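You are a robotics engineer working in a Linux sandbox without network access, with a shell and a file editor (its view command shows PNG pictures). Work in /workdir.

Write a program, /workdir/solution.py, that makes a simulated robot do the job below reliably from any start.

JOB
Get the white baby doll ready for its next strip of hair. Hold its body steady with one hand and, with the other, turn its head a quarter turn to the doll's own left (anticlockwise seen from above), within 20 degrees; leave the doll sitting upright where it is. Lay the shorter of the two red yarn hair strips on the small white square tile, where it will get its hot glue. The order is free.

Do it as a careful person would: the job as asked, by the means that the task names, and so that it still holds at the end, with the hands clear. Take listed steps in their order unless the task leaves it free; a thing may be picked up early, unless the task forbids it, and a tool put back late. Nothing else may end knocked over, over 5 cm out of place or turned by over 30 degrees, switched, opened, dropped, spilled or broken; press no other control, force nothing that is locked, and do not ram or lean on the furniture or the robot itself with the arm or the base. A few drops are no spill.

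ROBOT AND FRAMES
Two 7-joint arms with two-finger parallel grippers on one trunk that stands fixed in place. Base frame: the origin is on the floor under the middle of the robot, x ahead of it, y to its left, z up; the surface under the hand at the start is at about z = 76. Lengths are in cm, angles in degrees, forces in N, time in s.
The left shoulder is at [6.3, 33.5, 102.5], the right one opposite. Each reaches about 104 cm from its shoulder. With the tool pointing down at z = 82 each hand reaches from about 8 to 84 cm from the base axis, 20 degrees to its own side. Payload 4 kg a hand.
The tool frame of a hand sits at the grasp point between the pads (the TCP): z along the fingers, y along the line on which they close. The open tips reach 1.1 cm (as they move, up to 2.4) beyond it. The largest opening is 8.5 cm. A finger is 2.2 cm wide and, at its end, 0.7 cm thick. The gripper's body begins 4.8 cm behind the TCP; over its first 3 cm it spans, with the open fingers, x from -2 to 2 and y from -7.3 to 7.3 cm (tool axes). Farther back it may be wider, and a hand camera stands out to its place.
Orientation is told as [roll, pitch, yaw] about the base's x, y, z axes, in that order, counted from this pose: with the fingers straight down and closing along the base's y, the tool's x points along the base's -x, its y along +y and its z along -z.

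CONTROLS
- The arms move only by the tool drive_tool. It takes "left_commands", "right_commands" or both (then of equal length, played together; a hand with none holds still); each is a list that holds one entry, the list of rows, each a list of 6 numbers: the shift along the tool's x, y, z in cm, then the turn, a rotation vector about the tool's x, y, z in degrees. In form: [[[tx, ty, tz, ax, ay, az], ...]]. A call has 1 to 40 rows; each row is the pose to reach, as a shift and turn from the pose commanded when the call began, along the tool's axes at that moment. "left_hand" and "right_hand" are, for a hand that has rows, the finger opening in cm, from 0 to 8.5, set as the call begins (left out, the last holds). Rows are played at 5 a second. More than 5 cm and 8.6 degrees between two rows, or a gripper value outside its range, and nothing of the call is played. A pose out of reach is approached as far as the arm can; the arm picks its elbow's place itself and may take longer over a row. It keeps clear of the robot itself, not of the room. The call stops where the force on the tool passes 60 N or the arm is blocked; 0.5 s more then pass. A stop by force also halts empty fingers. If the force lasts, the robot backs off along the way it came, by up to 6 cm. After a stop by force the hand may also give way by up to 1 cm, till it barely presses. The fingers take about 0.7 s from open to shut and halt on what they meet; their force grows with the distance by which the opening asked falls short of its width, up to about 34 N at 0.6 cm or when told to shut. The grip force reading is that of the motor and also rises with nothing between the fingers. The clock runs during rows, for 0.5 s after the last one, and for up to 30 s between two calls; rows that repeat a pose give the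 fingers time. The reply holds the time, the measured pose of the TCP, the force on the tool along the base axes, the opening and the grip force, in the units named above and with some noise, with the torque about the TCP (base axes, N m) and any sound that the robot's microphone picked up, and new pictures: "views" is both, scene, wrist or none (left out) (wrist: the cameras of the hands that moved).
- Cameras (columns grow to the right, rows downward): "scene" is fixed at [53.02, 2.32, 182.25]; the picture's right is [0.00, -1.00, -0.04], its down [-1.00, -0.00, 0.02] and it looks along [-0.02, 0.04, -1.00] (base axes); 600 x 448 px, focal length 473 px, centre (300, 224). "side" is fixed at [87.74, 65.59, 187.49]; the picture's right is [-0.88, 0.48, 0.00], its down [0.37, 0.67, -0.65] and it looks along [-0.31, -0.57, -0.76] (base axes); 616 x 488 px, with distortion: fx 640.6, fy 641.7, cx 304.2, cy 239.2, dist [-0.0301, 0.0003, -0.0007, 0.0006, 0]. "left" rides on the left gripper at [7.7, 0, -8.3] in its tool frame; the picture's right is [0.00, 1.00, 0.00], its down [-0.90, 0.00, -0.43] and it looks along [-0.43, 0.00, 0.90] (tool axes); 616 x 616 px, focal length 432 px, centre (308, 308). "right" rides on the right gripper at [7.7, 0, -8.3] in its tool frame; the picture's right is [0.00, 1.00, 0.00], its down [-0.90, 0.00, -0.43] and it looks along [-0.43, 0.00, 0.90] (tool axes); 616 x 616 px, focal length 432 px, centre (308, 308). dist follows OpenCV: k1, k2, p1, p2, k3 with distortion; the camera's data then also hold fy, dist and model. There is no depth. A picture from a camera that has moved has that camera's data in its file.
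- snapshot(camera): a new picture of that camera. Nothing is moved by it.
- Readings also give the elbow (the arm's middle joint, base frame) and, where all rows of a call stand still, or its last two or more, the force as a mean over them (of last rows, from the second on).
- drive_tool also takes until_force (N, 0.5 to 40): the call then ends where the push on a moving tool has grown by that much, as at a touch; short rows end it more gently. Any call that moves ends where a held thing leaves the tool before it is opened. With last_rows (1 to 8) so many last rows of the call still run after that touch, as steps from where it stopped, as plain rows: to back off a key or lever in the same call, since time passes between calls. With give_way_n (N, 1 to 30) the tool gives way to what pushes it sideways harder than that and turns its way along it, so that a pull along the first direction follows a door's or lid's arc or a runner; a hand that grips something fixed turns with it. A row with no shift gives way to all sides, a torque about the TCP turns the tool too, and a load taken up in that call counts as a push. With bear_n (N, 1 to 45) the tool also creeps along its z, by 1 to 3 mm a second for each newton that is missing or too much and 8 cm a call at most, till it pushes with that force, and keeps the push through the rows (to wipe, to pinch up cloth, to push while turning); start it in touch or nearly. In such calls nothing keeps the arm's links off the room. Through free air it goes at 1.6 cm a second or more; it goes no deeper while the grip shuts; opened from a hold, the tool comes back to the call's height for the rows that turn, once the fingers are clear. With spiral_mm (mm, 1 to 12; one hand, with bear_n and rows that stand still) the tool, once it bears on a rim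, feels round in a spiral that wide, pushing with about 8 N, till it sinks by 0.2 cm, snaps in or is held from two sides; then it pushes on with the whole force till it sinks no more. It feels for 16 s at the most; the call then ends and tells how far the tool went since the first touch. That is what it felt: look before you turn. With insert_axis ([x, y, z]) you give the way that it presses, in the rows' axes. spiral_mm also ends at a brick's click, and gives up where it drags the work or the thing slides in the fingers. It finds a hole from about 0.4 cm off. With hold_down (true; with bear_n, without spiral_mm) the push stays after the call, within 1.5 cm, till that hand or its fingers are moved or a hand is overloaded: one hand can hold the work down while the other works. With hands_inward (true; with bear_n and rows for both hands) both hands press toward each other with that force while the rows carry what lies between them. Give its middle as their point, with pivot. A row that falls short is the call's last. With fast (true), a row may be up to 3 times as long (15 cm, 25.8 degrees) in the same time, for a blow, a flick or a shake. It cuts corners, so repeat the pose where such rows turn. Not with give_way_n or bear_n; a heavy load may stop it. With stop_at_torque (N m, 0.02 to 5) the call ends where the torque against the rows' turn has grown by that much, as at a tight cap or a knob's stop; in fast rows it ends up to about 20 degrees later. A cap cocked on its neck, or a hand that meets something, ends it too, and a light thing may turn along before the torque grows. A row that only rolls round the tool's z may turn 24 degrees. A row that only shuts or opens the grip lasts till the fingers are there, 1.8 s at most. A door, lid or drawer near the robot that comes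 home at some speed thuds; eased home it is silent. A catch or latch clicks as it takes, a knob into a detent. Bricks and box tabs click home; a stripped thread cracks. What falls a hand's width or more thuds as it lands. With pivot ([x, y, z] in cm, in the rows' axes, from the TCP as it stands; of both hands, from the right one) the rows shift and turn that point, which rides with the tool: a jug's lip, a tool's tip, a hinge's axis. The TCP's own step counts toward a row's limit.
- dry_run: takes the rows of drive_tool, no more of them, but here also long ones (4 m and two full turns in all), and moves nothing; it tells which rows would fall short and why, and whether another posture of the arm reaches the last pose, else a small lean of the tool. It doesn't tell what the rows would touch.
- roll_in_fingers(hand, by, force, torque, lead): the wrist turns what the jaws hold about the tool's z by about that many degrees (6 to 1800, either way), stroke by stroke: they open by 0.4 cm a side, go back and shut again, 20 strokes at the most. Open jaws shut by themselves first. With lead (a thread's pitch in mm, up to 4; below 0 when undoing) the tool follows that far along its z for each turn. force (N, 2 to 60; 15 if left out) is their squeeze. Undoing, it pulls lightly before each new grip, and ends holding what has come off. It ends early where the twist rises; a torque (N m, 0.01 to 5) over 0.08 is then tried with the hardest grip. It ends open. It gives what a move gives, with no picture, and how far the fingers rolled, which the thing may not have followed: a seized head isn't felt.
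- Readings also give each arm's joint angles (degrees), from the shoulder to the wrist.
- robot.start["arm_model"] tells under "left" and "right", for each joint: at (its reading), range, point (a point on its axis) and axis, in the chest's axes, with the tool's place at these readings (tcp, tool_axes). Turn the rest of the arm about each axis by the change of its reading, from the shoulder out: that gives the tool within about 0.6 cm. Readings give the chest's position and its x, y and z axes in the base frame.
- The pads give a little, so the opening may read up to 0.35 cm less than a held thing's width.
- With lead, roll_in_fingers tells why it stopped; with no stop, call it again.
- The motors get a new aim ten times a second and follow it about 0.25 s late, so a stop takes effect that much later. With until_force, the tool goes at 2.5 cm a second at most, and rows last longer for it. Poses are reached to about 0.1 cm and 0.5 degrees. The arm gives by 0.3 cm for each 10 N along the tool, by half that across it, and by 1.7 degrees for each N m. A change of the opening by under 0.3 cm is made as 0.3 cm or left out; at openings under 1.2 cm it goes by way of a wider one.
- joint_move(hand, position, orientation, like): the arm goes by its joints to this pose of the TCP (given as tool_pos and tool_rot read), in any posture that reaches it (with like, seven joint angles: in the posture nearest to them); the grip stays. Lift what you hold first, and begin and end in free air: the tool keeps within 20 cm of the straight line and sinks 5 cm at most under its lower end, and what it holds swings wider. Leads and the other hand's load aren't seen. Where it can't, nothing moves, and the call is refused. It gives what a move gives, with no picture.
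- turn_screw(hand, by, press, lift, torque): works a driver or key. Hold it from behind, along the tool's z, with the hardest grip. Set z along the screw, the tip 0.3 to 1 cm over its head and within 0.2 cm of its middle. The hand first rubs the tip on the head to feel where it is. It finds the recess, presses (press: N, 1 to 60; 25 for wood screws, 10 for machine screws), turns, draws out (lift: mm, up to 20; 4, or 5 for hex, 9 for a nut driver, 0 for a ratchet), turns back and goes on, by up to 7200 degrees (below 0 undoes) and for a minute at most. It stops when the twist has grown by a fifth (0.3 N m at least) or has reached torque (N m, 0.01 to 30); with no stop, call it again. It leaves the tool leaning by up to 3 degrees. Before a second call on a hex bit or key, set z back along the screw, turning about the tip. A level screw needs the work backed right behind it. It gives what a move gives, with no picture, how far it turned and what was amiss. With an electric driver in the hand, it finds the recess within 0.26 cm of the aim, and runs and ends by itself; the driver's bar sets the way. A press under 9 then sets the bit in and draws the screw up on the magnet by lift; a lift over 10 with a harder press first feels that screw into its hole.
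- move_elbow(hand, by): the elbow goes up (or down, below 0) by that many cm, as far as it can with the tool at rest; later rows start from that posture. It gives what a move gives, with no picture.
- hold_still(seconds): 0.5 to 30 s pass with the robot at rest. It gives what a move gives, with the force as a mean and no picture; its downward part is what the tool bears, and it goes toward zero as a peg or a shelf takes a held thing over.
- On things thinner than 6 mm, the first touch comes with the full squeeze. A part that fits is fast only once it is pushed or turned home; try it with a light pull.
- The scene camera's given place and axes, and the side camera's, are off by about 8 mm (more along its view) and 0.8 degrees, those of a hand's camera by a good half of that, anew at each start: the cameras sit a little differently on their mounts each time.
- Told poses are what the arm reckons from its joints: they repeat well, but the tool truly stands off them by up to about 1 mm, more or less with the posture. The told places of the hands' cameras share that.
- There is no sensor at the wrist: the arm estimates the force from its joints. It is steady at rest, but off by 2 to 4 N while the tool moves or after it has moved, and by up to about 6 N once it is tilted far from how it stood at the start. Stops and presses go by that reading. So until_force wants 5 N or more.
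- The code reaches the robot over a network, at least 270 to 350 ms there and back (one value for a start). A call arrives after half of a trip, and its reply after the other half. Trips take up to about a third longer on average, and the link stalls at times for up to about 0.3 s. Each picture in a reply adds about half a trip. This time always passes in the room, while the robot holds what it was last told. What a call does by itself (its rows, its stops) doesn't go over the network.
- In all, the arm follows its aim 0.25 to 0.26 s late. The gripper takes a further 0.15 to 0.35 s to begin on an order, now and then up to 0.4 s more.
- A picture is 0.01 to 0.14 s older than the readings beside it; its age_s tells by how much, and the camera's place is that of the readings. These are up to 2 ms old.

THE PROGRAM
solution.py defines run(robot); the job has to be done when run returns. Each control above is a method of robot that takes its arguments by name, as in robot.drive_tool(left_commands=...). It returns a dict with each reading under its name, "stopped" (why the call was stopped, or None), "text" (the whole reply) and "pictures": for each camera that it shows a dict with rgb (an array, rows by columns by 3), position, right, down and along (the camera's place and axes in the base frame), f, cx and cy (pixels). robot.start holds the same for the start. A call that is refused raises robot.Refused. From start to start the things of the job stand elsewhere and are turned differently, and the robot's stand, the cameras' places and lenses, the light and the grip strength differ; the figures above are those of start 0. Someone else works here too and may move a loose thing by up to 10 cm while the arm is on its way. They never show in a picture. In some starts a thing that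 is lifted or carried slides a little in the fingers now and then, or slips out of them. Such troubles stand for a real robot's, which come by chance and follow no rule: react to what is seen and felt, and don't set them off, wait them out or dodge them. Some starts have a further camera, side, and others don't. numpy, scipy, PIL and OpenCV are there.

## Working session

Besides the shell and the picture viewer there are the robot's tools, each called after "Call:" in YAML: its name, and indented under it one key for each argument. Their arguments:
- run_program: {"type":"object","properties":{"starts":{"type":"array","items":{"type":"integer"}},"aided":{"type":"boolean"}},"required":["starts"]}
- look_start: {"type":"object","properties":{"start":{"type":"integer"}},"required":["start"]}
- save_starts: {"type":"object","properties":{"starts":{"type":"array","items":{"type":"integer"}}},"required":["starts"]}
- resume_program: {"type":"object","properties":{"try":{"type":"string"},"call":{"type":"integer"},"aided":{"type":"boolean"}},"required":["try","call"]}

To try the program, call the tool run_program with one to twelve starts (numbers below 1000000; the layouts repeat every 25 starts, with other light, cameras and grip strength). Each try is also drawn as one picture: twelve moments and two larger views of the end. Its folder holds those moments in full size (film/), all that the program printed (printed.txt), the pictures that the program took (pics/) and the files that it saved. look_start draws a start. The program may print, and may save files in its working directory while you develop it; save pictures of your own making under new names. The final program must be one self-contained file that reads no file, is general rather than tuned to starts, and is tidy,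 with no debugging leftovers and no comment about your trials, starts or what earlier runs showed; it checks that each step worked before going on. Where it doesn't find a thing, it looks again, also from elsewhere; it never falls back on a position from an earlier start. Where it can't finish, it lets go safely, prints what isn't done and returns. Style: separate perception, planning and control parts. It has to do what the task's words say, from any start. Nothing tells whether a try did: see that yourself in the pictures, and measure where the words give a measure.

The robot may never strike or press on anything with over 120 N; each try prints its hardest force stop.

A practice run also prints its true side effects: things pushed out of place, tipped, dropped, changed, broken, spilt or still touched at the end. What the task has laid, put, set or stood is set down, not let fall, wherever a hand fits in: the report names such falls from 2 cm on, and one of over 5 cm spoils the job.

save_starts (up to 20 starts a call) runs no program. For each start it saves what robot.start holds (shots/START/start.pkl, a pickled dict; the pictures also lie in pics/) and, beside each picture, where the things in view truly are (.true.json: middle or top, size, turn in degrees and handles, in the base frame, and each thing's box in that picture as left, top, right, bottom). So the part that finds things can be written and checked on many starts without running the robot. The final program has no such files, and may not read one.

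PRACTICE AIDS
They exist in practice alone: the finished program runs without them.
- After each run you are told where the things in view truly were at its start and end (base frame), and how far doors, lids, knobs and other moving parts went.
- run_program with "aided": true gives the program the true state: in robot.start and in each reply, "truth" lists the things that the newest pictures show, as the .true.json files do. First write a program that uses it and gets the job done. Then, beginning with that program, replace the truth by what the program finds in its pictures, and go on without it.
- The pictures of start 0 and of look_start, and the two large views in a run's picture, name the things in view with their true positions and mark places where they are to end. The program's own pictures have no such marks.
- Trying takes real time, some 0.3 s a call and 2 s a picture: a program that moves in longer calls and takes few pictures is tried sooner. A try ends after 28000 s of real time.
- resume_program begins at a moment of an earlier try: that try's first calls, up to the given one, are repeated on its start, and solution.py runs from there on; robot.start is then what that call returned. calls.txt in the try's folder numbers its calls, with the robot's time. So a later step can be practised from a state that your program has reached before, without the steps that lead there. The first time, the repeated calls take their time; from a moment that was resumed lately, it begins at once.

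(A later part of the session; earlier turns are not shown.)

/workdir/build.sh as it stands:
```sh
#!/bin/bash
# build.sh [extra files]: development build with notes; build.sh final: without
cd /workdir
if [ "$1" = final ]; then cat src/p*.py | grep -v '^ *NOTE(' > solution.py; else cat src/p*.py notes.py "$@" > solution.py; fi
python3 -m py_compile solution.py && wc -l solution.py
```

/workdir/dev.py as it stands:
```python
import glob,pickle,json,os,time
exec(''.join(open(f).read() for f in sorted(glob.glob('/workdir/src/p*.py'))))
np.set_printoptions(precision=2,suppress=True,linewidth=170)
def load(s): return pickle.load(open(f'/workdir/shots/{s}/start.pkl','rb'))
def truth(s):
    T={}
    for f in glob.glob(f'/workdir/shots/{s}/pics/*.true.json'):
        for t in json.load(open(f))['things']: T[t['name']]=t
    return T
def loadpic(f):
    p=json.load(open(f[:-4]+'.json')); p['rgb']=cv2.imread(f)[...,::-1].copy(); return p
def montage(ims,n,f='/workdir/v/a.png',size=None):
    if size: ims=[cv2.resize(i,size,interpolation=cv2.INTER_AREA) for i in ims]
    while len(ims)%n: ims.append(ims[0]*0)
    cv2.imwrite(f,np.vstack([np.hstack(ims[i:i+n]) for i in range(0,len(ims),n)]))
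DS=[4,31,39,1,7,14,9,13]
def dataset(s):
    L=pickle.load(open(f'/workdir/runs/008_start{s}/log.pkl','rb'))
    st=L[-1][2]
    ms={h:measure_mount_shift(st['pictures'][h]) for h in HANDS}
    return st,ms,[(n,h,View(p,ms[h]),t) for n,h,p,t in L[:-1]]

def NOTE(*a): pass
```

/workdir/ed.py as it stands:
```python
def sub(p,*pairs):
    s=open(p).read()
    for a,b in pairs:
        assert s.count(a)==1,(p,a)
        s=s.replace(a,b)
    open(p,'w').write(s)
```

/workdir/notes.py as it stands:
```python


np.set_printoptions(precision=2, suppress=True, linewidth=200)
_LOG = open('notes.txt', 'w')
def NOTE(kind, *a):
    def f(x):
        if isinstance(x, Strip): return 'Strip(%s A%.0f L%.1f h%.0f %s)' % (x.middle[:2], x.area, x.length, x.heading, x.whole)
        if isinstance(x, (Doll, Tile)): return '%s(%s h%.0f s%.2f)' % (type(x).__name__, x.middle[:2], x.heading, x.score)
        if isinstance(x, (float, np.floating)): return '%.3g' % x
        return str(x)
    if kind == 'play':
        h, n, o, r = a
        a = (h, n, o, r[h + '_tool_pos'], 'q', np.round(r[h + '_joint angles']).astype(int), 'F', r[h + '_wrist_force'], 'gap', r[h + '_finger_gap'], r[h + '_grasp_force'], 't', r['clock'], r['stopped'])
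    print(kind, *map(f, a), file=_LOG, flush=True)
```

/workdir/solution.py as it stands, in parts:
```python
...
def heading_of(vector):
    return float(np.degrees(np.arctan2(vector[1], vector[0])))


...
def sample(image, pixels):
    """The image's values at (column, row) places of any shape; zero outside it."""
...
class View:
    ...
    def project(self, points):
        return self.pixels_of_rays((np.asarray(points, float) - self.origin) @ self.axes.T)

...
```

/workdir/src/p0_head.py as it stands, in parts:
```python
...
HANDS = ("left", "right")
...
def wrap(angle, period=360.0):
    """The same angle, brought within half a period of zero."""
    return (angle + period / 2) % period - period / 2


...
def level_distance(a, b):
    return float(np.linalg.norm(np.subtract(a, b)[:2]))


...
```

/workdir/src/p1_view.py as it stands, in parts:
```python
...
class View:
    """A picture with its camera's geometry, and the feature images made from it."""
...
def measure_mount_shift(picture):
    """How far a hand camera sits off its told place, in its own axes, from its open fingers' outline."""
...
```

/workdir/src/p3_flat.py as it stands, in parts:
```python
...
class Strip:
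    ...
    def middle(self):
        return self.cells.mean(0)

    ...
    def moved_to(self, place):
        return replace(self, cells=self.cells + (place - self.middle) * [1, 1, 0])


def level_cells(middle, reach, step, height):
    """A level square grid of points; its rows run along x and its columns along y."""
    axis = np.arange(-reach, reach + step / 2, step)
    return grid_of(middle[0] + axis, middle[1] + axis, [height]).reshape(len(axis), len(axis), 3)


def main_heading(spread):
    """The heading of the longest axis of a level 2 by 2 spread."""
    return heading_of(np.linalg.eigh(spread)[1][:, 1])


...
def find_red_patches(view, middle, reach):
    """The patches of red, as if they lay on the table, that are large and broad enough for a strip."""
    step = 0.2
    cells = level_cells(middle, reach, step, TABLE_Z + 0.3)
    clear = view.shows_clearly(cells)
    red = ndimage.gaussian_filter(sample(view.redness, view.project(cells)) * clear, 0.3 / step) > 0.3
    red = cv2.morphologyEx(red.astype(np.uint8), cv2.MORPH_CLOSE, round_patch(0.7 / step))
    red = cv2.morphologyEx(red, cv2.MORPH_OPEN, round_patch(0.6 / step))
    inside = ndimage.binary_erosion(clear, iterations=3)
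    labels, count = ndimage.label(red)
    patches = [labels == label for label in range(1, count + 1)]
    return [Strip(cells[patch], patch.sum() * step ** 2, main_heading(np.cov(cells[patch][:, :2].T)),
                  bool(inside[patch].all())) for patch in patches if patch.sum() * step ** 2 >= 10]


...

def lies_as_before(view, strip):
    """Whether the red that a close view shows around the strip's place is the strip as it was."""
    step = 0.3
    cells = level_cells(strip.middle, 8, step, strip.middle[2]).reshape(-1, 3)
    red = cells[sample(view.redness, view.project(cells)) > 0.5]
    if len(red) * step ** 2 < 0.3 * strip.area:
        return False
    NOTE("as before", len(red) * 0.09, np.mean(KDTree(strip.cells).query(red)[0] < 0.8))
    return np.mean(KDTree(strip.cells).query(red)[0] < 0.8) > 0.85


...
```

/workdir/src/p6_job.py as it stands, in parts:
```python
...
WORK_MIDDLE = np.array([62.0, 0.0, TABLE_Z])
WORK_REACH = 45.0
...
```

Call:
run_program:
  starts: [107,114,109]
  aided: true

```text
start 107: the program ran to its end; ended at 183 s after 73 calls; force stops 0; side effects: none; picture: runs/017_start107/film.png
truly, at the start (base frame, cm): baby doll middle [63.8, 0.0, 79.5], turned -90.0 degrees; doll head middle [64.0, 0.0, 86.0], turned to -0.0 degrees (shut 0.0, open 90.0); yarn hair strip middle [85.3, 13.7, 76.1], its own corners [[84.2, 19.2, 76.1], [82.0, 10.7, 76.1], [88.5, 11.0, 76.1], [89.0, 16.7, 76.1]], 100% lying open; drip tile middle [50.0, 18.0, 76.3], turned -90.0 degrees; doll right arm middle [65.6, -3.5, 80.5], turned to -0.0 degrees (shut 0.0, open 60.0); doll left arm middle [65.6, 3.5, 80.5], turned to -0.0 degrees (shut 0.0, open 60.0); doll right leg middle [66.9, -2.5, 77.1], turned to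 -0.0 degrees (shut 0.0, open 80.0); display base middle [65.0, -33.5, 76.6], turned -90.0 degrees; doll left leg middle [66.9, 2.5, 77.1], turned to -0.0 degrees (shut 0.0, open 80.0); moss bag middle [72.9, -21.0, 77.0]
truly, at the end (base frame, cm): baby doll middle [64.0, 0.0, 79.5], turned -91.0 degrees; doll head middle [64.2, 0.0, 86.0], turned to 90.0 degrees (shut 0.0, open 90.0); yarn hair strip middle [50.3, 18.7, 76.7], its own corners [[51.7, 23.9, 76.1], [46.2, 17.5, 76.7], [51.9, 14.9, 76.7], [54.8, 19.6, 76.5]], 100% lying open; drip tile middle [50.0, 18.0, 76.3], turned -90.0 degrees; display base middle [65.0, -33.5, 76.6], turned -90.0 degrees; silicone finger cap middle [64.8, 20.8, 76.7], turned 161.0 degrees; silicone finger cap middle [70.0, 22.3, 76.7], turned -137.0 degrees; silicone finger cap middle [73.0, 30.1, 76.7], turned -161.0 degrees; glue gun trigger middle [76.3, 35.0, 77.7], turned to -0.0 degrees (shut 0.0, open 17.0); moss bag middle [72.9, -21.0, 77.0]
truly, parts that move: doll head turns from 0 (shut) to 90 (open) degrees: -0 at the start, -0 to 90 on the way, 90 at the end; doll right arm turns from 0 (shut) to 60 (open) degrees: -0 at the start, -0 to -0 on the way, -0 at the end; doll left arm turns from 0 (shut) to 60 (open) degrees: -0 at the start, -0 to -0 on the way, -0 at the end; doll right leg turns from 0 (shut) to 80 (open) degrees: -0 at the start, -0 to 0.1 on the way, -0 at the end; doll left leg turns from 0 (shut) to 80 (open) degrees: -0 at the start, -0 to -0 on the way, -0 at the end; glue gun switch slides from 0 (shut) to 8 (open) mm: 8 at the start, 8 to 8 on the way, 8 at the end; glue gun trigger turns from 0 (shut) to 17 (open) degrees: -0 at the start, -0 to -0 on the way, -0 at the end; loaded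 glue stick slides from 0 (shut) to 110 (open) mm: 0 at the start, 0 to 0 on the way, 0 at the end
FAULT [0, 20, 30, 'drop']
FAULT dropped; empty gap 0.0
While laying the shorter strip on the tile: the strip has slipped from the fingers.
Done: the head is turned and the shorter strip lies on the tile.

start 114: the program ran to its end; ended at 181 s after 65 calls; force stops 0; side effects: none; picture: runs/017_start114/film.png
truly, at the start (base frame, cm): baby doll middle [53.8, -20.0, 79.5], turned -90.0 degrees; doll head middle [54.0, -20.0, 86.0], turned to -0.0 degrees (shut 0.0, open 90.0); yarn hair strip middle [75.3, -6.4, 76.1], its own corners [[74.2, -0.8, 76.1], [72.0, -9.3, 76.1], [78.5, -9.0, 76.1], [79.0, -3.3, 76.1]], 100% lying open; drip tile middle [40.0, -2.0, 76.3], turned -90.0 degrees; doll right arm middle [55.6, -23.5, 80.5], turned to -0.0 degrees (shut 0.0, open 60.0); doll left arm middle [55.6, -16.5, 80.5], turned to -0.0 degrees (shut 0.0, open 60.0); doll right leg middle [56.9, -22.6, 77.1], turned to -0.0 degrees (shut 0.0, open 80.0); moss bag middle [62.9, -41.0, 77.0]; display base middle [55.0, -53.5, 76.6], turned -90.0 degrees; doll left leg middle [56.9, -17.5, 77.1], turned to -0.0 degrees (shut 0.0, open 80.0)
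truly, at the end (base frame, cm): baby doll middle [54.0, -19.9, 79.5], turned -91.0 degrees; doll head middle [54.2, -19.9, 86.0], turned to 90.0 degrees (shut 0.0, open 90.0); yarn hair strip middle [40.2, -3.2, 76.7], its own corners [[34.7, -2.2, 76.6], [41.8, -7.1, 76.2], [43.8, -1.3, 76.7], [38.8, 1.3, 76.7]], 100% lying open; drip tile middle [40.0, -2.0, 76.3], turned -90.0 degrees; doll right arm middle [55.7, -23.4, 80.5], turned to -0.0 degrees (shut 0.0, open 60.0); doll left arm middle [55.9, -16.5, 80.5], turned to -0.0 degrees (shut 0.0, open 60.0); glue gun switch middle [67.3, 19.4, 79.5], slid to 0.8 (shut 0.0, open 0.8); loaded glue stick middle [63.3, 23.6, 77.7], slid to 0.0 (shut 0.0, open 11.0); doll right leg middle [57.0, -22.5, 77.1], turned to -0.0 degrees (shut 0.0, open 80.0); moss bag middle [62.9, -41.0, 77.0]; doll left leg middle [57.1, -17.4, 77.1], turned to -0.0 degrees (shut 0.0, open 80.0); hot glue gun middle [67.9, 14.2, 77.7], turned -30.0 degrees; glue gun cord middle [60.4, 42.3, 76.6]; glue trimming middle [70.2, -31.2, 76.1], its own corners [[68.8, -30.0, 76.1], [70.3, -31.8, 76.1], [71.4, -32.0, 76.1], [71.5, -31.3, 76.1]], 100% lying open; glue gun trigger middle [66.3, 14.9, 77.7], turned to -0.0 degrees (shut 0.0, open 17.0); socket block switch middle [67.8, 50.0, 79.8], turned to 12.0 degrees (shut -12.0, open 12.0)
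truly, parts that move: doll head turns from 0 (shut) to 90 (open) degrees: -0 at the start, -0.2 to 90 on the way, 90 at the end; doll right arm turns from 0 (shut) to 60 (open) degrees: -0 at the start, -0 to -0 on the way, -0 at the end; doll left arm turns from 0 (shut) to 60 (open) degrees: -0 at the start, -0 to -0 on the way, -0 at the end; doll right leg turns from 0 (shut) to 80 (open) degrees: -0 at the start, -0 to -0 on the way, -0 at the end; doll left leg turns from 0 (shut) to 80 (open) degrees: -0 at the start, -0 to -0 on the way, -0 at the end; glue gun switch slides from 0 (shut) to 8 (open) mm: 8 at the start, 8 to 8 on the way, 8 at the end; loaded glue stick slides from 0 (shut) to 110 (open) mm: 0 at the start, 0 to 0 on the way, 0 at the end; glue gun trigger turns from 0 (shut) to 17 (open) degrees: -0 at the start, -0 to -0 on the way, -0 at the end
FAULT [0, 0, 20, 'lone']
Only one strip is to be seen; it is short enough to suit the tile.
Done: the head is turned and the shorter strip lies on the tile.

start 109: the program ran to its end; ended at 191 s after 73 calls; force stops 0; side effects: none; picture: runs/017_start109/film.png
truly, at the start (base frame, cm): baby doll middle [58.8, -15.0, 79.5], turned -90.0 degrees; doll head middle [59.0, -15.0, 86.0], turned to -0.0 degrees (shut 0.0, open 90.0); yarn hair strip middle [80.3, -1.4, 76.1], its own corners [[79.2, 4.2, 76.1], [77.0, -4.3, 76.1], [83.5, -4.0, 76.1], [84.0, 1.7, 76.1]], 100% lying open; drip tile middle [45.0, 3.0, 76.3], turned -90.0 degrees; silicone finger cap middle [59.8, 5.7, 76.7], turned 161.0 degrees; silicone finger cap middle [65.0, 7.3, 76.7], turned -137.0 degrees; silicone finger cap middle [68.0, 15.1, 76.7], turned -161.0 degrees; doll left arm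 middle [60.6, -11.5, 80.5], turned to -0.0 degrees (shut 0.0, open 60.0); glue gun trigger middle [71.3, 19.9, 77.7], turned to -0.0 degrees (shut 0.0, open 17.0); glue gun switch middle [72.3, 24.4, 79.5], slid to 0.8 (shut 0.0, open 0.8); loaded glue stick middle [68.3, 28.6, 77.7], slid to 0.0 (shut 0.0, open 11.0)
truly, at the end (base frame, cm): baby doll middle [58.8, -15.0, 79.5], turned -91.0 degrees; doll head middle [59.0, -15.0, 86.0], turned to 90.0 degrees (shut 0.0, open 90.0); yarn hair strip middle [45.1, 4.1, 76.8], its own corners [[46.1, 9.3, 76.1], [41.1, 2.7, 76.7], [46.9, 0.3, 76.7], [49.6, 5.2, 76.7]], 100% lying open; drip tile middle [45.0, 3.0, 76.3], turned -90.0 degrees; doll right arm middle [60.6, -18.5, 80.5], turned to -0.0 degrees (shut 0.0, open 60.0); glue gun switch middle [72.3, 24.4, 79.5], slid to 0.8 (shut 0.0, open 0.8); loaded glue stick middle [68.3, 28.6, 77.7], slid to 0.0 (shut 0.0, open 11.0); doll left arm middle [60.7, -11.5, 80.5], turned to -0.0 degrees (shut 0.0, open 60.0); moss bag middle [67.9, -36.0, 77.0]; doll right leg middle [61.9, -17.6, 77.1], turned to 0.0 degrees (shut 0.0, open 80.0); hot glue gun middle [72.9, 19.2, 77.7], turned -30.0 degrees; glue gun trigger middle [71.3, 19.9, 77.7], turned to -0.0 degrees (shut 0.0, open 17.0); doll left leg middle [62.0, -12.5, 77.1], turned to -0.0 degrees (shut 0.0, open 80.0)
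truly, parts that move: doll head turns from 0 (shut) to 90 (open) degrees: -0 at the start, -0 to 90 on the way, 90 at the end; doll left arm turns from 0 (shut) to 60 (open) degrees: -0 at the start, -0 to -0 on the way, -0 at the end; glue gun trigger turns from 0 (shut) to 17 (open) degrees: -0 at the start, -0 to -0 on the way, -0 at the end; glue gun switch slides from 0 (shut) to 8 (open) mm: 8 at the start, 8 to 8 on the way, 8 at the end; loaded glue stick slides from 0 (shut) to 110 (open) mm: 0 at the start, 0 to 0 on the way, 0 at the end; doll right arm turns from 0 (shut) to 60 (open) degrees: -0 at the start, -0 to -0 on the way, -0 at the end; doll left leg turns from 0 (shut) to 80 (open) degrees: -0 at the start, -0 to -0 on the way, -0 at the end; doll right leg turns from 0 (shut) to 80 (open) degrees: -0 at the start, -0 to -0 on the way, 0 at the end
FAULT [0, 20, 40, 'ontile']
FAULT dropped on tile
While laying the shorter strip on the tile: the strip has slipped from the fingers.
Done: the head is turned and the shorter strip lies on the tile.
```

```bash
cd /workdir; for d in runs/01[0-7]*; do n=$(grep '^strips' $d/notes.txt | awk '{printf "%d", gsub(/Strip\(/,"")}'); case "$n" in *0*|*1*|*3*) echo $d; grep '^strips' $d/notes.txt | cut -c1-200;; esac; done
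```

```text
runs/010_start39
strips [(array([75.44, -6.25, 76.2 ]), 10.52199485069714, np.float64(52.28000000000001)), (array([104.31, -21.87,  76.2 ]), 19.400242018694634, np.float64(77.04000000000002))]
runs/011_start101
strips [(array([80.32,  3.88, 76.2 ]), 10.711387007294675, np.float64(53.92000000000001)), (array([107.79, -11.77,  76.2 ]), 18.814275323932385, np.float64(71.80000000000001))]
runs/011_start102
strips [(array([75.54,  3.96, 76.2 ]), 10.64273096148069, np.float64(53.00000000000001)), (array([103.17, -11.71,  76.2 ]), 19.415012676895646, np.float64(80.44000000000001))]
runs/011_start103
strips [(array([80.69, -6.3 , 76.2 ]), 10.774158671510618, np.float64(54.92000000000001)), (array([107.74, -22.19,  76.2 ]), 19.40553674789335, np.float64(80.96000000000002))]
runs/011_start104
strips [(array([80.22, -0.89, 76.2 ]), 10.667268806230602, np.float64(52.56000000000001)), (array([107.96, -16.54,  76.2 ]), 19.00622821355703, np.float64(73.92000000000002))]
runs/011_start105
strips [(array([76.2 ,  3.49, 76.2 ]), 10.489056332512583, np.float64(52.44000000000001)), (array([103.49, -11.98,  76.2 ]), 19.21333658153959, np.float64(79.24000000000001))]
runs/011_start106
strips [(array([76.05,  9.48, 76.2 ]), 10.760971988399021, np.float64(54.680000000000014)), (array([102.92,  -7.12,  76.2 ]), 19.014829316997925, np.float64(77.12000000000002))]
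runs/014_start114
strips Strip([75.37 -6.42] A52 L10.5 h73 True) Strip([105.84  38.69] A13 L11.4 h179 True) Strip([104.06 -21.84] A79 L19.4 h89 True)
strips Strip([71.04 -7.46] A34 L7.7 h178 True) Strip([104.08 -21.81] A81 L19.2 h90 True)
runs/015_start112
strips Strip([76.15  3.42] A53 L10.6 h72 True) Strip([103.56 -11.1 ] A79 L19.2 h89 True)
strips Strip([103.51 -11.04] A79 L19.2 h90 True)
strips Strip([103.51 -11.04] A79 L19.2 h90 True)
strips Strip([103.51 -11.04] A79 L19.2 h90 True)
strips Strip([73.54  4.47] A35 L7.1 h-166 True) Strip([103.51 -11.04] A79 L19.2 h90 True)
runs/017_start114
strips Strip([76.09 -6.21] A51 L10.5 h73 True)
strips Strip([76.09 -6.21] A51 L10.5 h73 True)
strips Strip([76.09 -6.21] A51 L10.5 h73 True)
strips Strip([76.09 -6.21] A51 L10.5 h73 True)
```

```bash
cd /workdir; cat > t18.py <<'E'
from dev import *
import sys,pickle
out=[]
for d in sorted(glob.glob('runs/01[1-7]*')):
    ms={h:measure_mount_shift(loadpic(d+f'/pics/000_{h}.png')) for h in HANDS}
    fs=sorted(glob.glob(d+'/pics/*.png'))
    for a,b in zip(fs[4:],fs[5:]):
        if a.endswith('left.png') and b.endswith('right.png') and int(os.path.basename(b)[:3])-int(os.path.basename(a)[:3])==1:
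            va,vb=View(loadpic(a),ms['left']),View(loadpic(b),ms['right'])
            if min(va.origin[2],vb.origin[2])<120: continue
            out.append((a,[find_red_patches(v,WORK_MIDDLE+[15,0,0],WORK_REACH+10) for v in (va,vb)]))
pickle.dump([(a,[[vars(p) for p in ps] for ps in pp]) for a,pp in out],open('patches.pkl','wb'))
rows=[]
for a,(L,R) in out:
    for l,r in itertools.product(L,R):
        dd=level_distance(l.middle,r.middle)
        if dd<7:
            sh=r.cells+(l.middle-r.middle)
            ov=min(np.mean(KDTree(sh).query(l.cells)[0]<0.5),np.mean(KDTree(l.cells).query(sh)[0]<0.5))
            rows.append((a[5:18]+a[-12:-9],l.middle[:2],dd,l.area,r.area,l.length,r.length,abs(wrap(l.heading-r.heading,180)),ov,l.whole,r.whole))
def kind(r):
    x,y=r[1]
    if x<90 and -15<y<25: return 'short' if r[5]>10 else 'folded'
    if 100<x and r[5]>17 and 65<r[3]<95: return 'long'
    return 'other'
for k in ('short','long'):
    A=np.array([[r[2],abs(np.log(r[3]/r[4])),min(r[3]/r[5],r[4]/r[6]),r[7],r[8]] for r in rows if kind(r)==k]); print(k,len(A),'dist, area, width, heading, overlap',A.min(0),A.max(0))
for k in ('folded','other'):
    print(k)
    for r in rows:
        if kind(r)==k: print('  %s %s d%.1f A%.0f/%.0f L%.1f/%.1f h%.0f ov%.2f %d%d'%r)
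E
python3 t18.py
```

```text
short 29 dist, area, width, heading, overlap [0.08 0.   4.22 0.04 0.93] [ 1.08  0.18  5.03 13.3   1.  ]
long 37 dist, area, width, heading, overlap [0.2  0.04 3.71 0.01 0.99] [1.49 0.14 4.04 1.02 1.  ]
folded
  014_start107/029 [73.   14.59] d1.1 A37/37 L8.6/8.2 h1 ov1.00 11
  014_start109/030 [76.86  0.91] d0.8 A31/30 L6.9/7.0 h0 ov1.00 11
  014_start112/032 [71.4   4.08] d0.6 A37/39 L7.9/7.2 h24 ov1.00 11
  014_start114/033 [71.04 -7.46] d0.6 A34/34 L7.7/7.4 h3 ov1.00 11
  015_start107/039 [69.9  17.89] d1.3 A28/29 L7.1/7.0 h1 ov0.99 11
  015_start109/042 [73.96  0.27] d0.7 A30/33 L6.9/7.4 h19 ov1.00 11
  015_start112/041 [73.14  5.  ] d0.7 A32/35 L6.8/7.1 h27 ov1.00 11
  015_start112/046 [73.29  5.09] d0.5 A33/35 L6.9/7.2 h27 ov1.00 11
  015_start112/051 [74.46  4.71] d0.7 A17/32 L5.8/6.9 h21 ov0.75 00
  015_start114/044 [72.1  -6.45] d0.8 A30/32 L7.0/7.6 h19 ov0.99 11
  017_start107/071 [82.43 15.06] d1.2 A32/34 L7.5/7.2 h8 ov1.00 11
other
  011_start102/007 [106.54 -33.92] d4.8 A15/64 L6.7/11.8 h65 ov0.33 01
  011_start105/005 [107.03 -34.25] d4.3 A15/65 L6.6/11.8 h69 ov0.32 01
  011_start106/005 [107.28 -30.29] d5.6 A33/63 L8.5/11.9 h67 ov0.56 01
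  013_start112/046 [107.45 -33.41] d4.1 A19/65 L7.2/11.8 h69 ov0.36 01
  014_start112/009 [107.92 -33.86] d3.7 A26/65 L8.0/11.8 h70 ov0.48 01
  014_start112/032 [107.55 -33.54] d4.0 A21/66 L7.4/11.8 h69 ov0.41 01
  014_start114/010 [105.84  38.69] d2.4 A13/10 L11.4/6.4 h0 ov0.67 10
  015_start112/009 [107.69 -33.55] d3.9 A21/65 L7.6/11.8 h70 ov0.41 01
  015_start112/041 [107.54 -33.5 ] d4.0 A20/65 L7.4/11.8 h68 ov0.40 01
  017_start114/055 [104.49 -20.32] d2.2 A67/72 L16.1/18.6 h10 ov0.85 01
```

```bash
cd /workdir; python3 - <<'E'
from ed import sub
s=open('src/p3_flat.py').read()
old=s[s.index('def lies_as_before('):]
new='''def share_near(points, others, distance):
    """The share of the points that lie within that distance of one of the others."""
    return float(np.mean(KDTree(others).query(points)[0] < distance))


def lies_as_before(view, strip):
    """Whether the red that a close view shows around the strip's place is the strip as it was."""
    step = 0.3
    cells = level_cells(strip.middle, 8, step, strip.middle[2]).reshape(-1, 3)
    red = cells[sample(view.redness, view.project(cells)) > 0.5]
    NOTE("as before", len(red) * 0.09, len(red) and share_near(red, strip.cells, 0.8))
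    return len(red) * step ** 2 >= 0.3 * strip.area and share_near(red, strip.cells, 0.8) > 0.85


def look_alike(patch, other):
    """Whether two patches have about the same place and the same shape."""
    moved = other.moved_to(patch.middle)
    overlap = min(share_near(patch.cells, moved.cells, 0.5), share_near(moved.cells, patch.cells, 0.5))
    return level_distance(patch.middle, other.middle) < 3 and overlap > 0.8


def lying_strips(left_patches, right_patches):
    """The patches that look the same from both sides, as only flat things do; the shortest first."""
    strips = []
    for left, right in itertools.product(left_patches, right_patches):
        known = any(level_distance(left.middle, strip.middle) < 6 for strip in strips)
        if not known and (left.whole or right.whole) and look_alike(left, right):
            strips.append(max(left, right, key=lambda patch: (patch.whole, patch.length)))
    return sorted(strips, key=lambda strip: strip.length)
'''
sub('src/p3_flat.py',(old,new),
('''    patches = [labels == label for label in range(1, count + 1)]
    return [Strip(cells[patch], patch.sum() * step ** 2, main_heading(np.cov(cells[patch][:, :2].T)),
                  bool(inside[patch].all())) for patch in patches if patch.sum() * step ** 2 >= 10]
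''','''    masks = [labels == label for label in range(1, count + 1)]
    patches = [Strip(cells[mask], mask.sum() * step ** 2, main_heading(np.cov(cells[mask][:, :2].T)),
                     bool(inside[mask].all())) for mask in masks if mask.sum() * step ** 2 >= 12]
    return [patch for patch in patches if patch.area >= 2.2 * patch.length]
'''))
E
cat > t19.py <<'E'
from dev import *
from collections import Counter
C=Counter()
for d in sorted(glob.glob('runs/01[1-7]*')):
    ms={h:measure_mount_shift(loadpic(d+f'/pics/000_{h}.png')) for h in HANDS}
    fs=sorted(glob.glob(d+'/pics/*.png'))
    for a,b in zip(fs[4:],fs[5:]):
        if a.endswith('left.png') and b.endswith('right.png') and int(os.path.basename(b)[:3])-int(os.path.basename(a)[:3])==1:
            va,vb=View(loadpic(a),ms['left']),View(loadpic(b),ms['right'])
            if min(va.origin[2],vb.origin[2])<120: continue
            first=abs(heading_of(va.axes[2])+28)<3 and abs(va.axes[2][2]+0.94)<0.02
            S=lying_strips(*[find_red_patches(v,WORK_MIDDLE+[15,0,0],WORK_REACH+10) for v in (va,vb)])
            C[first,tuple(round(s.length) for s in S)]+=1
for c in sorted(C): print(c,C[c])
E
python3 t19.py; ./build.sh final; awk 'length>120' solution.py; grep -n -i -E 'note|open\(|truth|print' solution.py
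```

```text
(False, ()) 2
(False, (7,)) 1
(False, (11,)) 1
(False, (11, 19)) 1
(False, (19,)) 1
(np.True_, (7, 19)) 3
(np.True_, (7, 20)) 1
(np.True_, (8, 19)) 4
(np.True_, (9, 19)) 1
(np.True_, (10, 19)) 3
(np.True_, (11, 19)) 24
1143 solution.py
939:            print("Only one strip is to be seen; it is short enough to suit the tile.")
1044:            print("The doll's ear is not to be seen, so the head's turn is known from the wrist alone.")
1129:            print(f"While {name}: {trouble}.")
1130:    print(f"Not done: {name}.")
1143:        print("Done: the head is turned and the shorter strip lies on the tile.")
```

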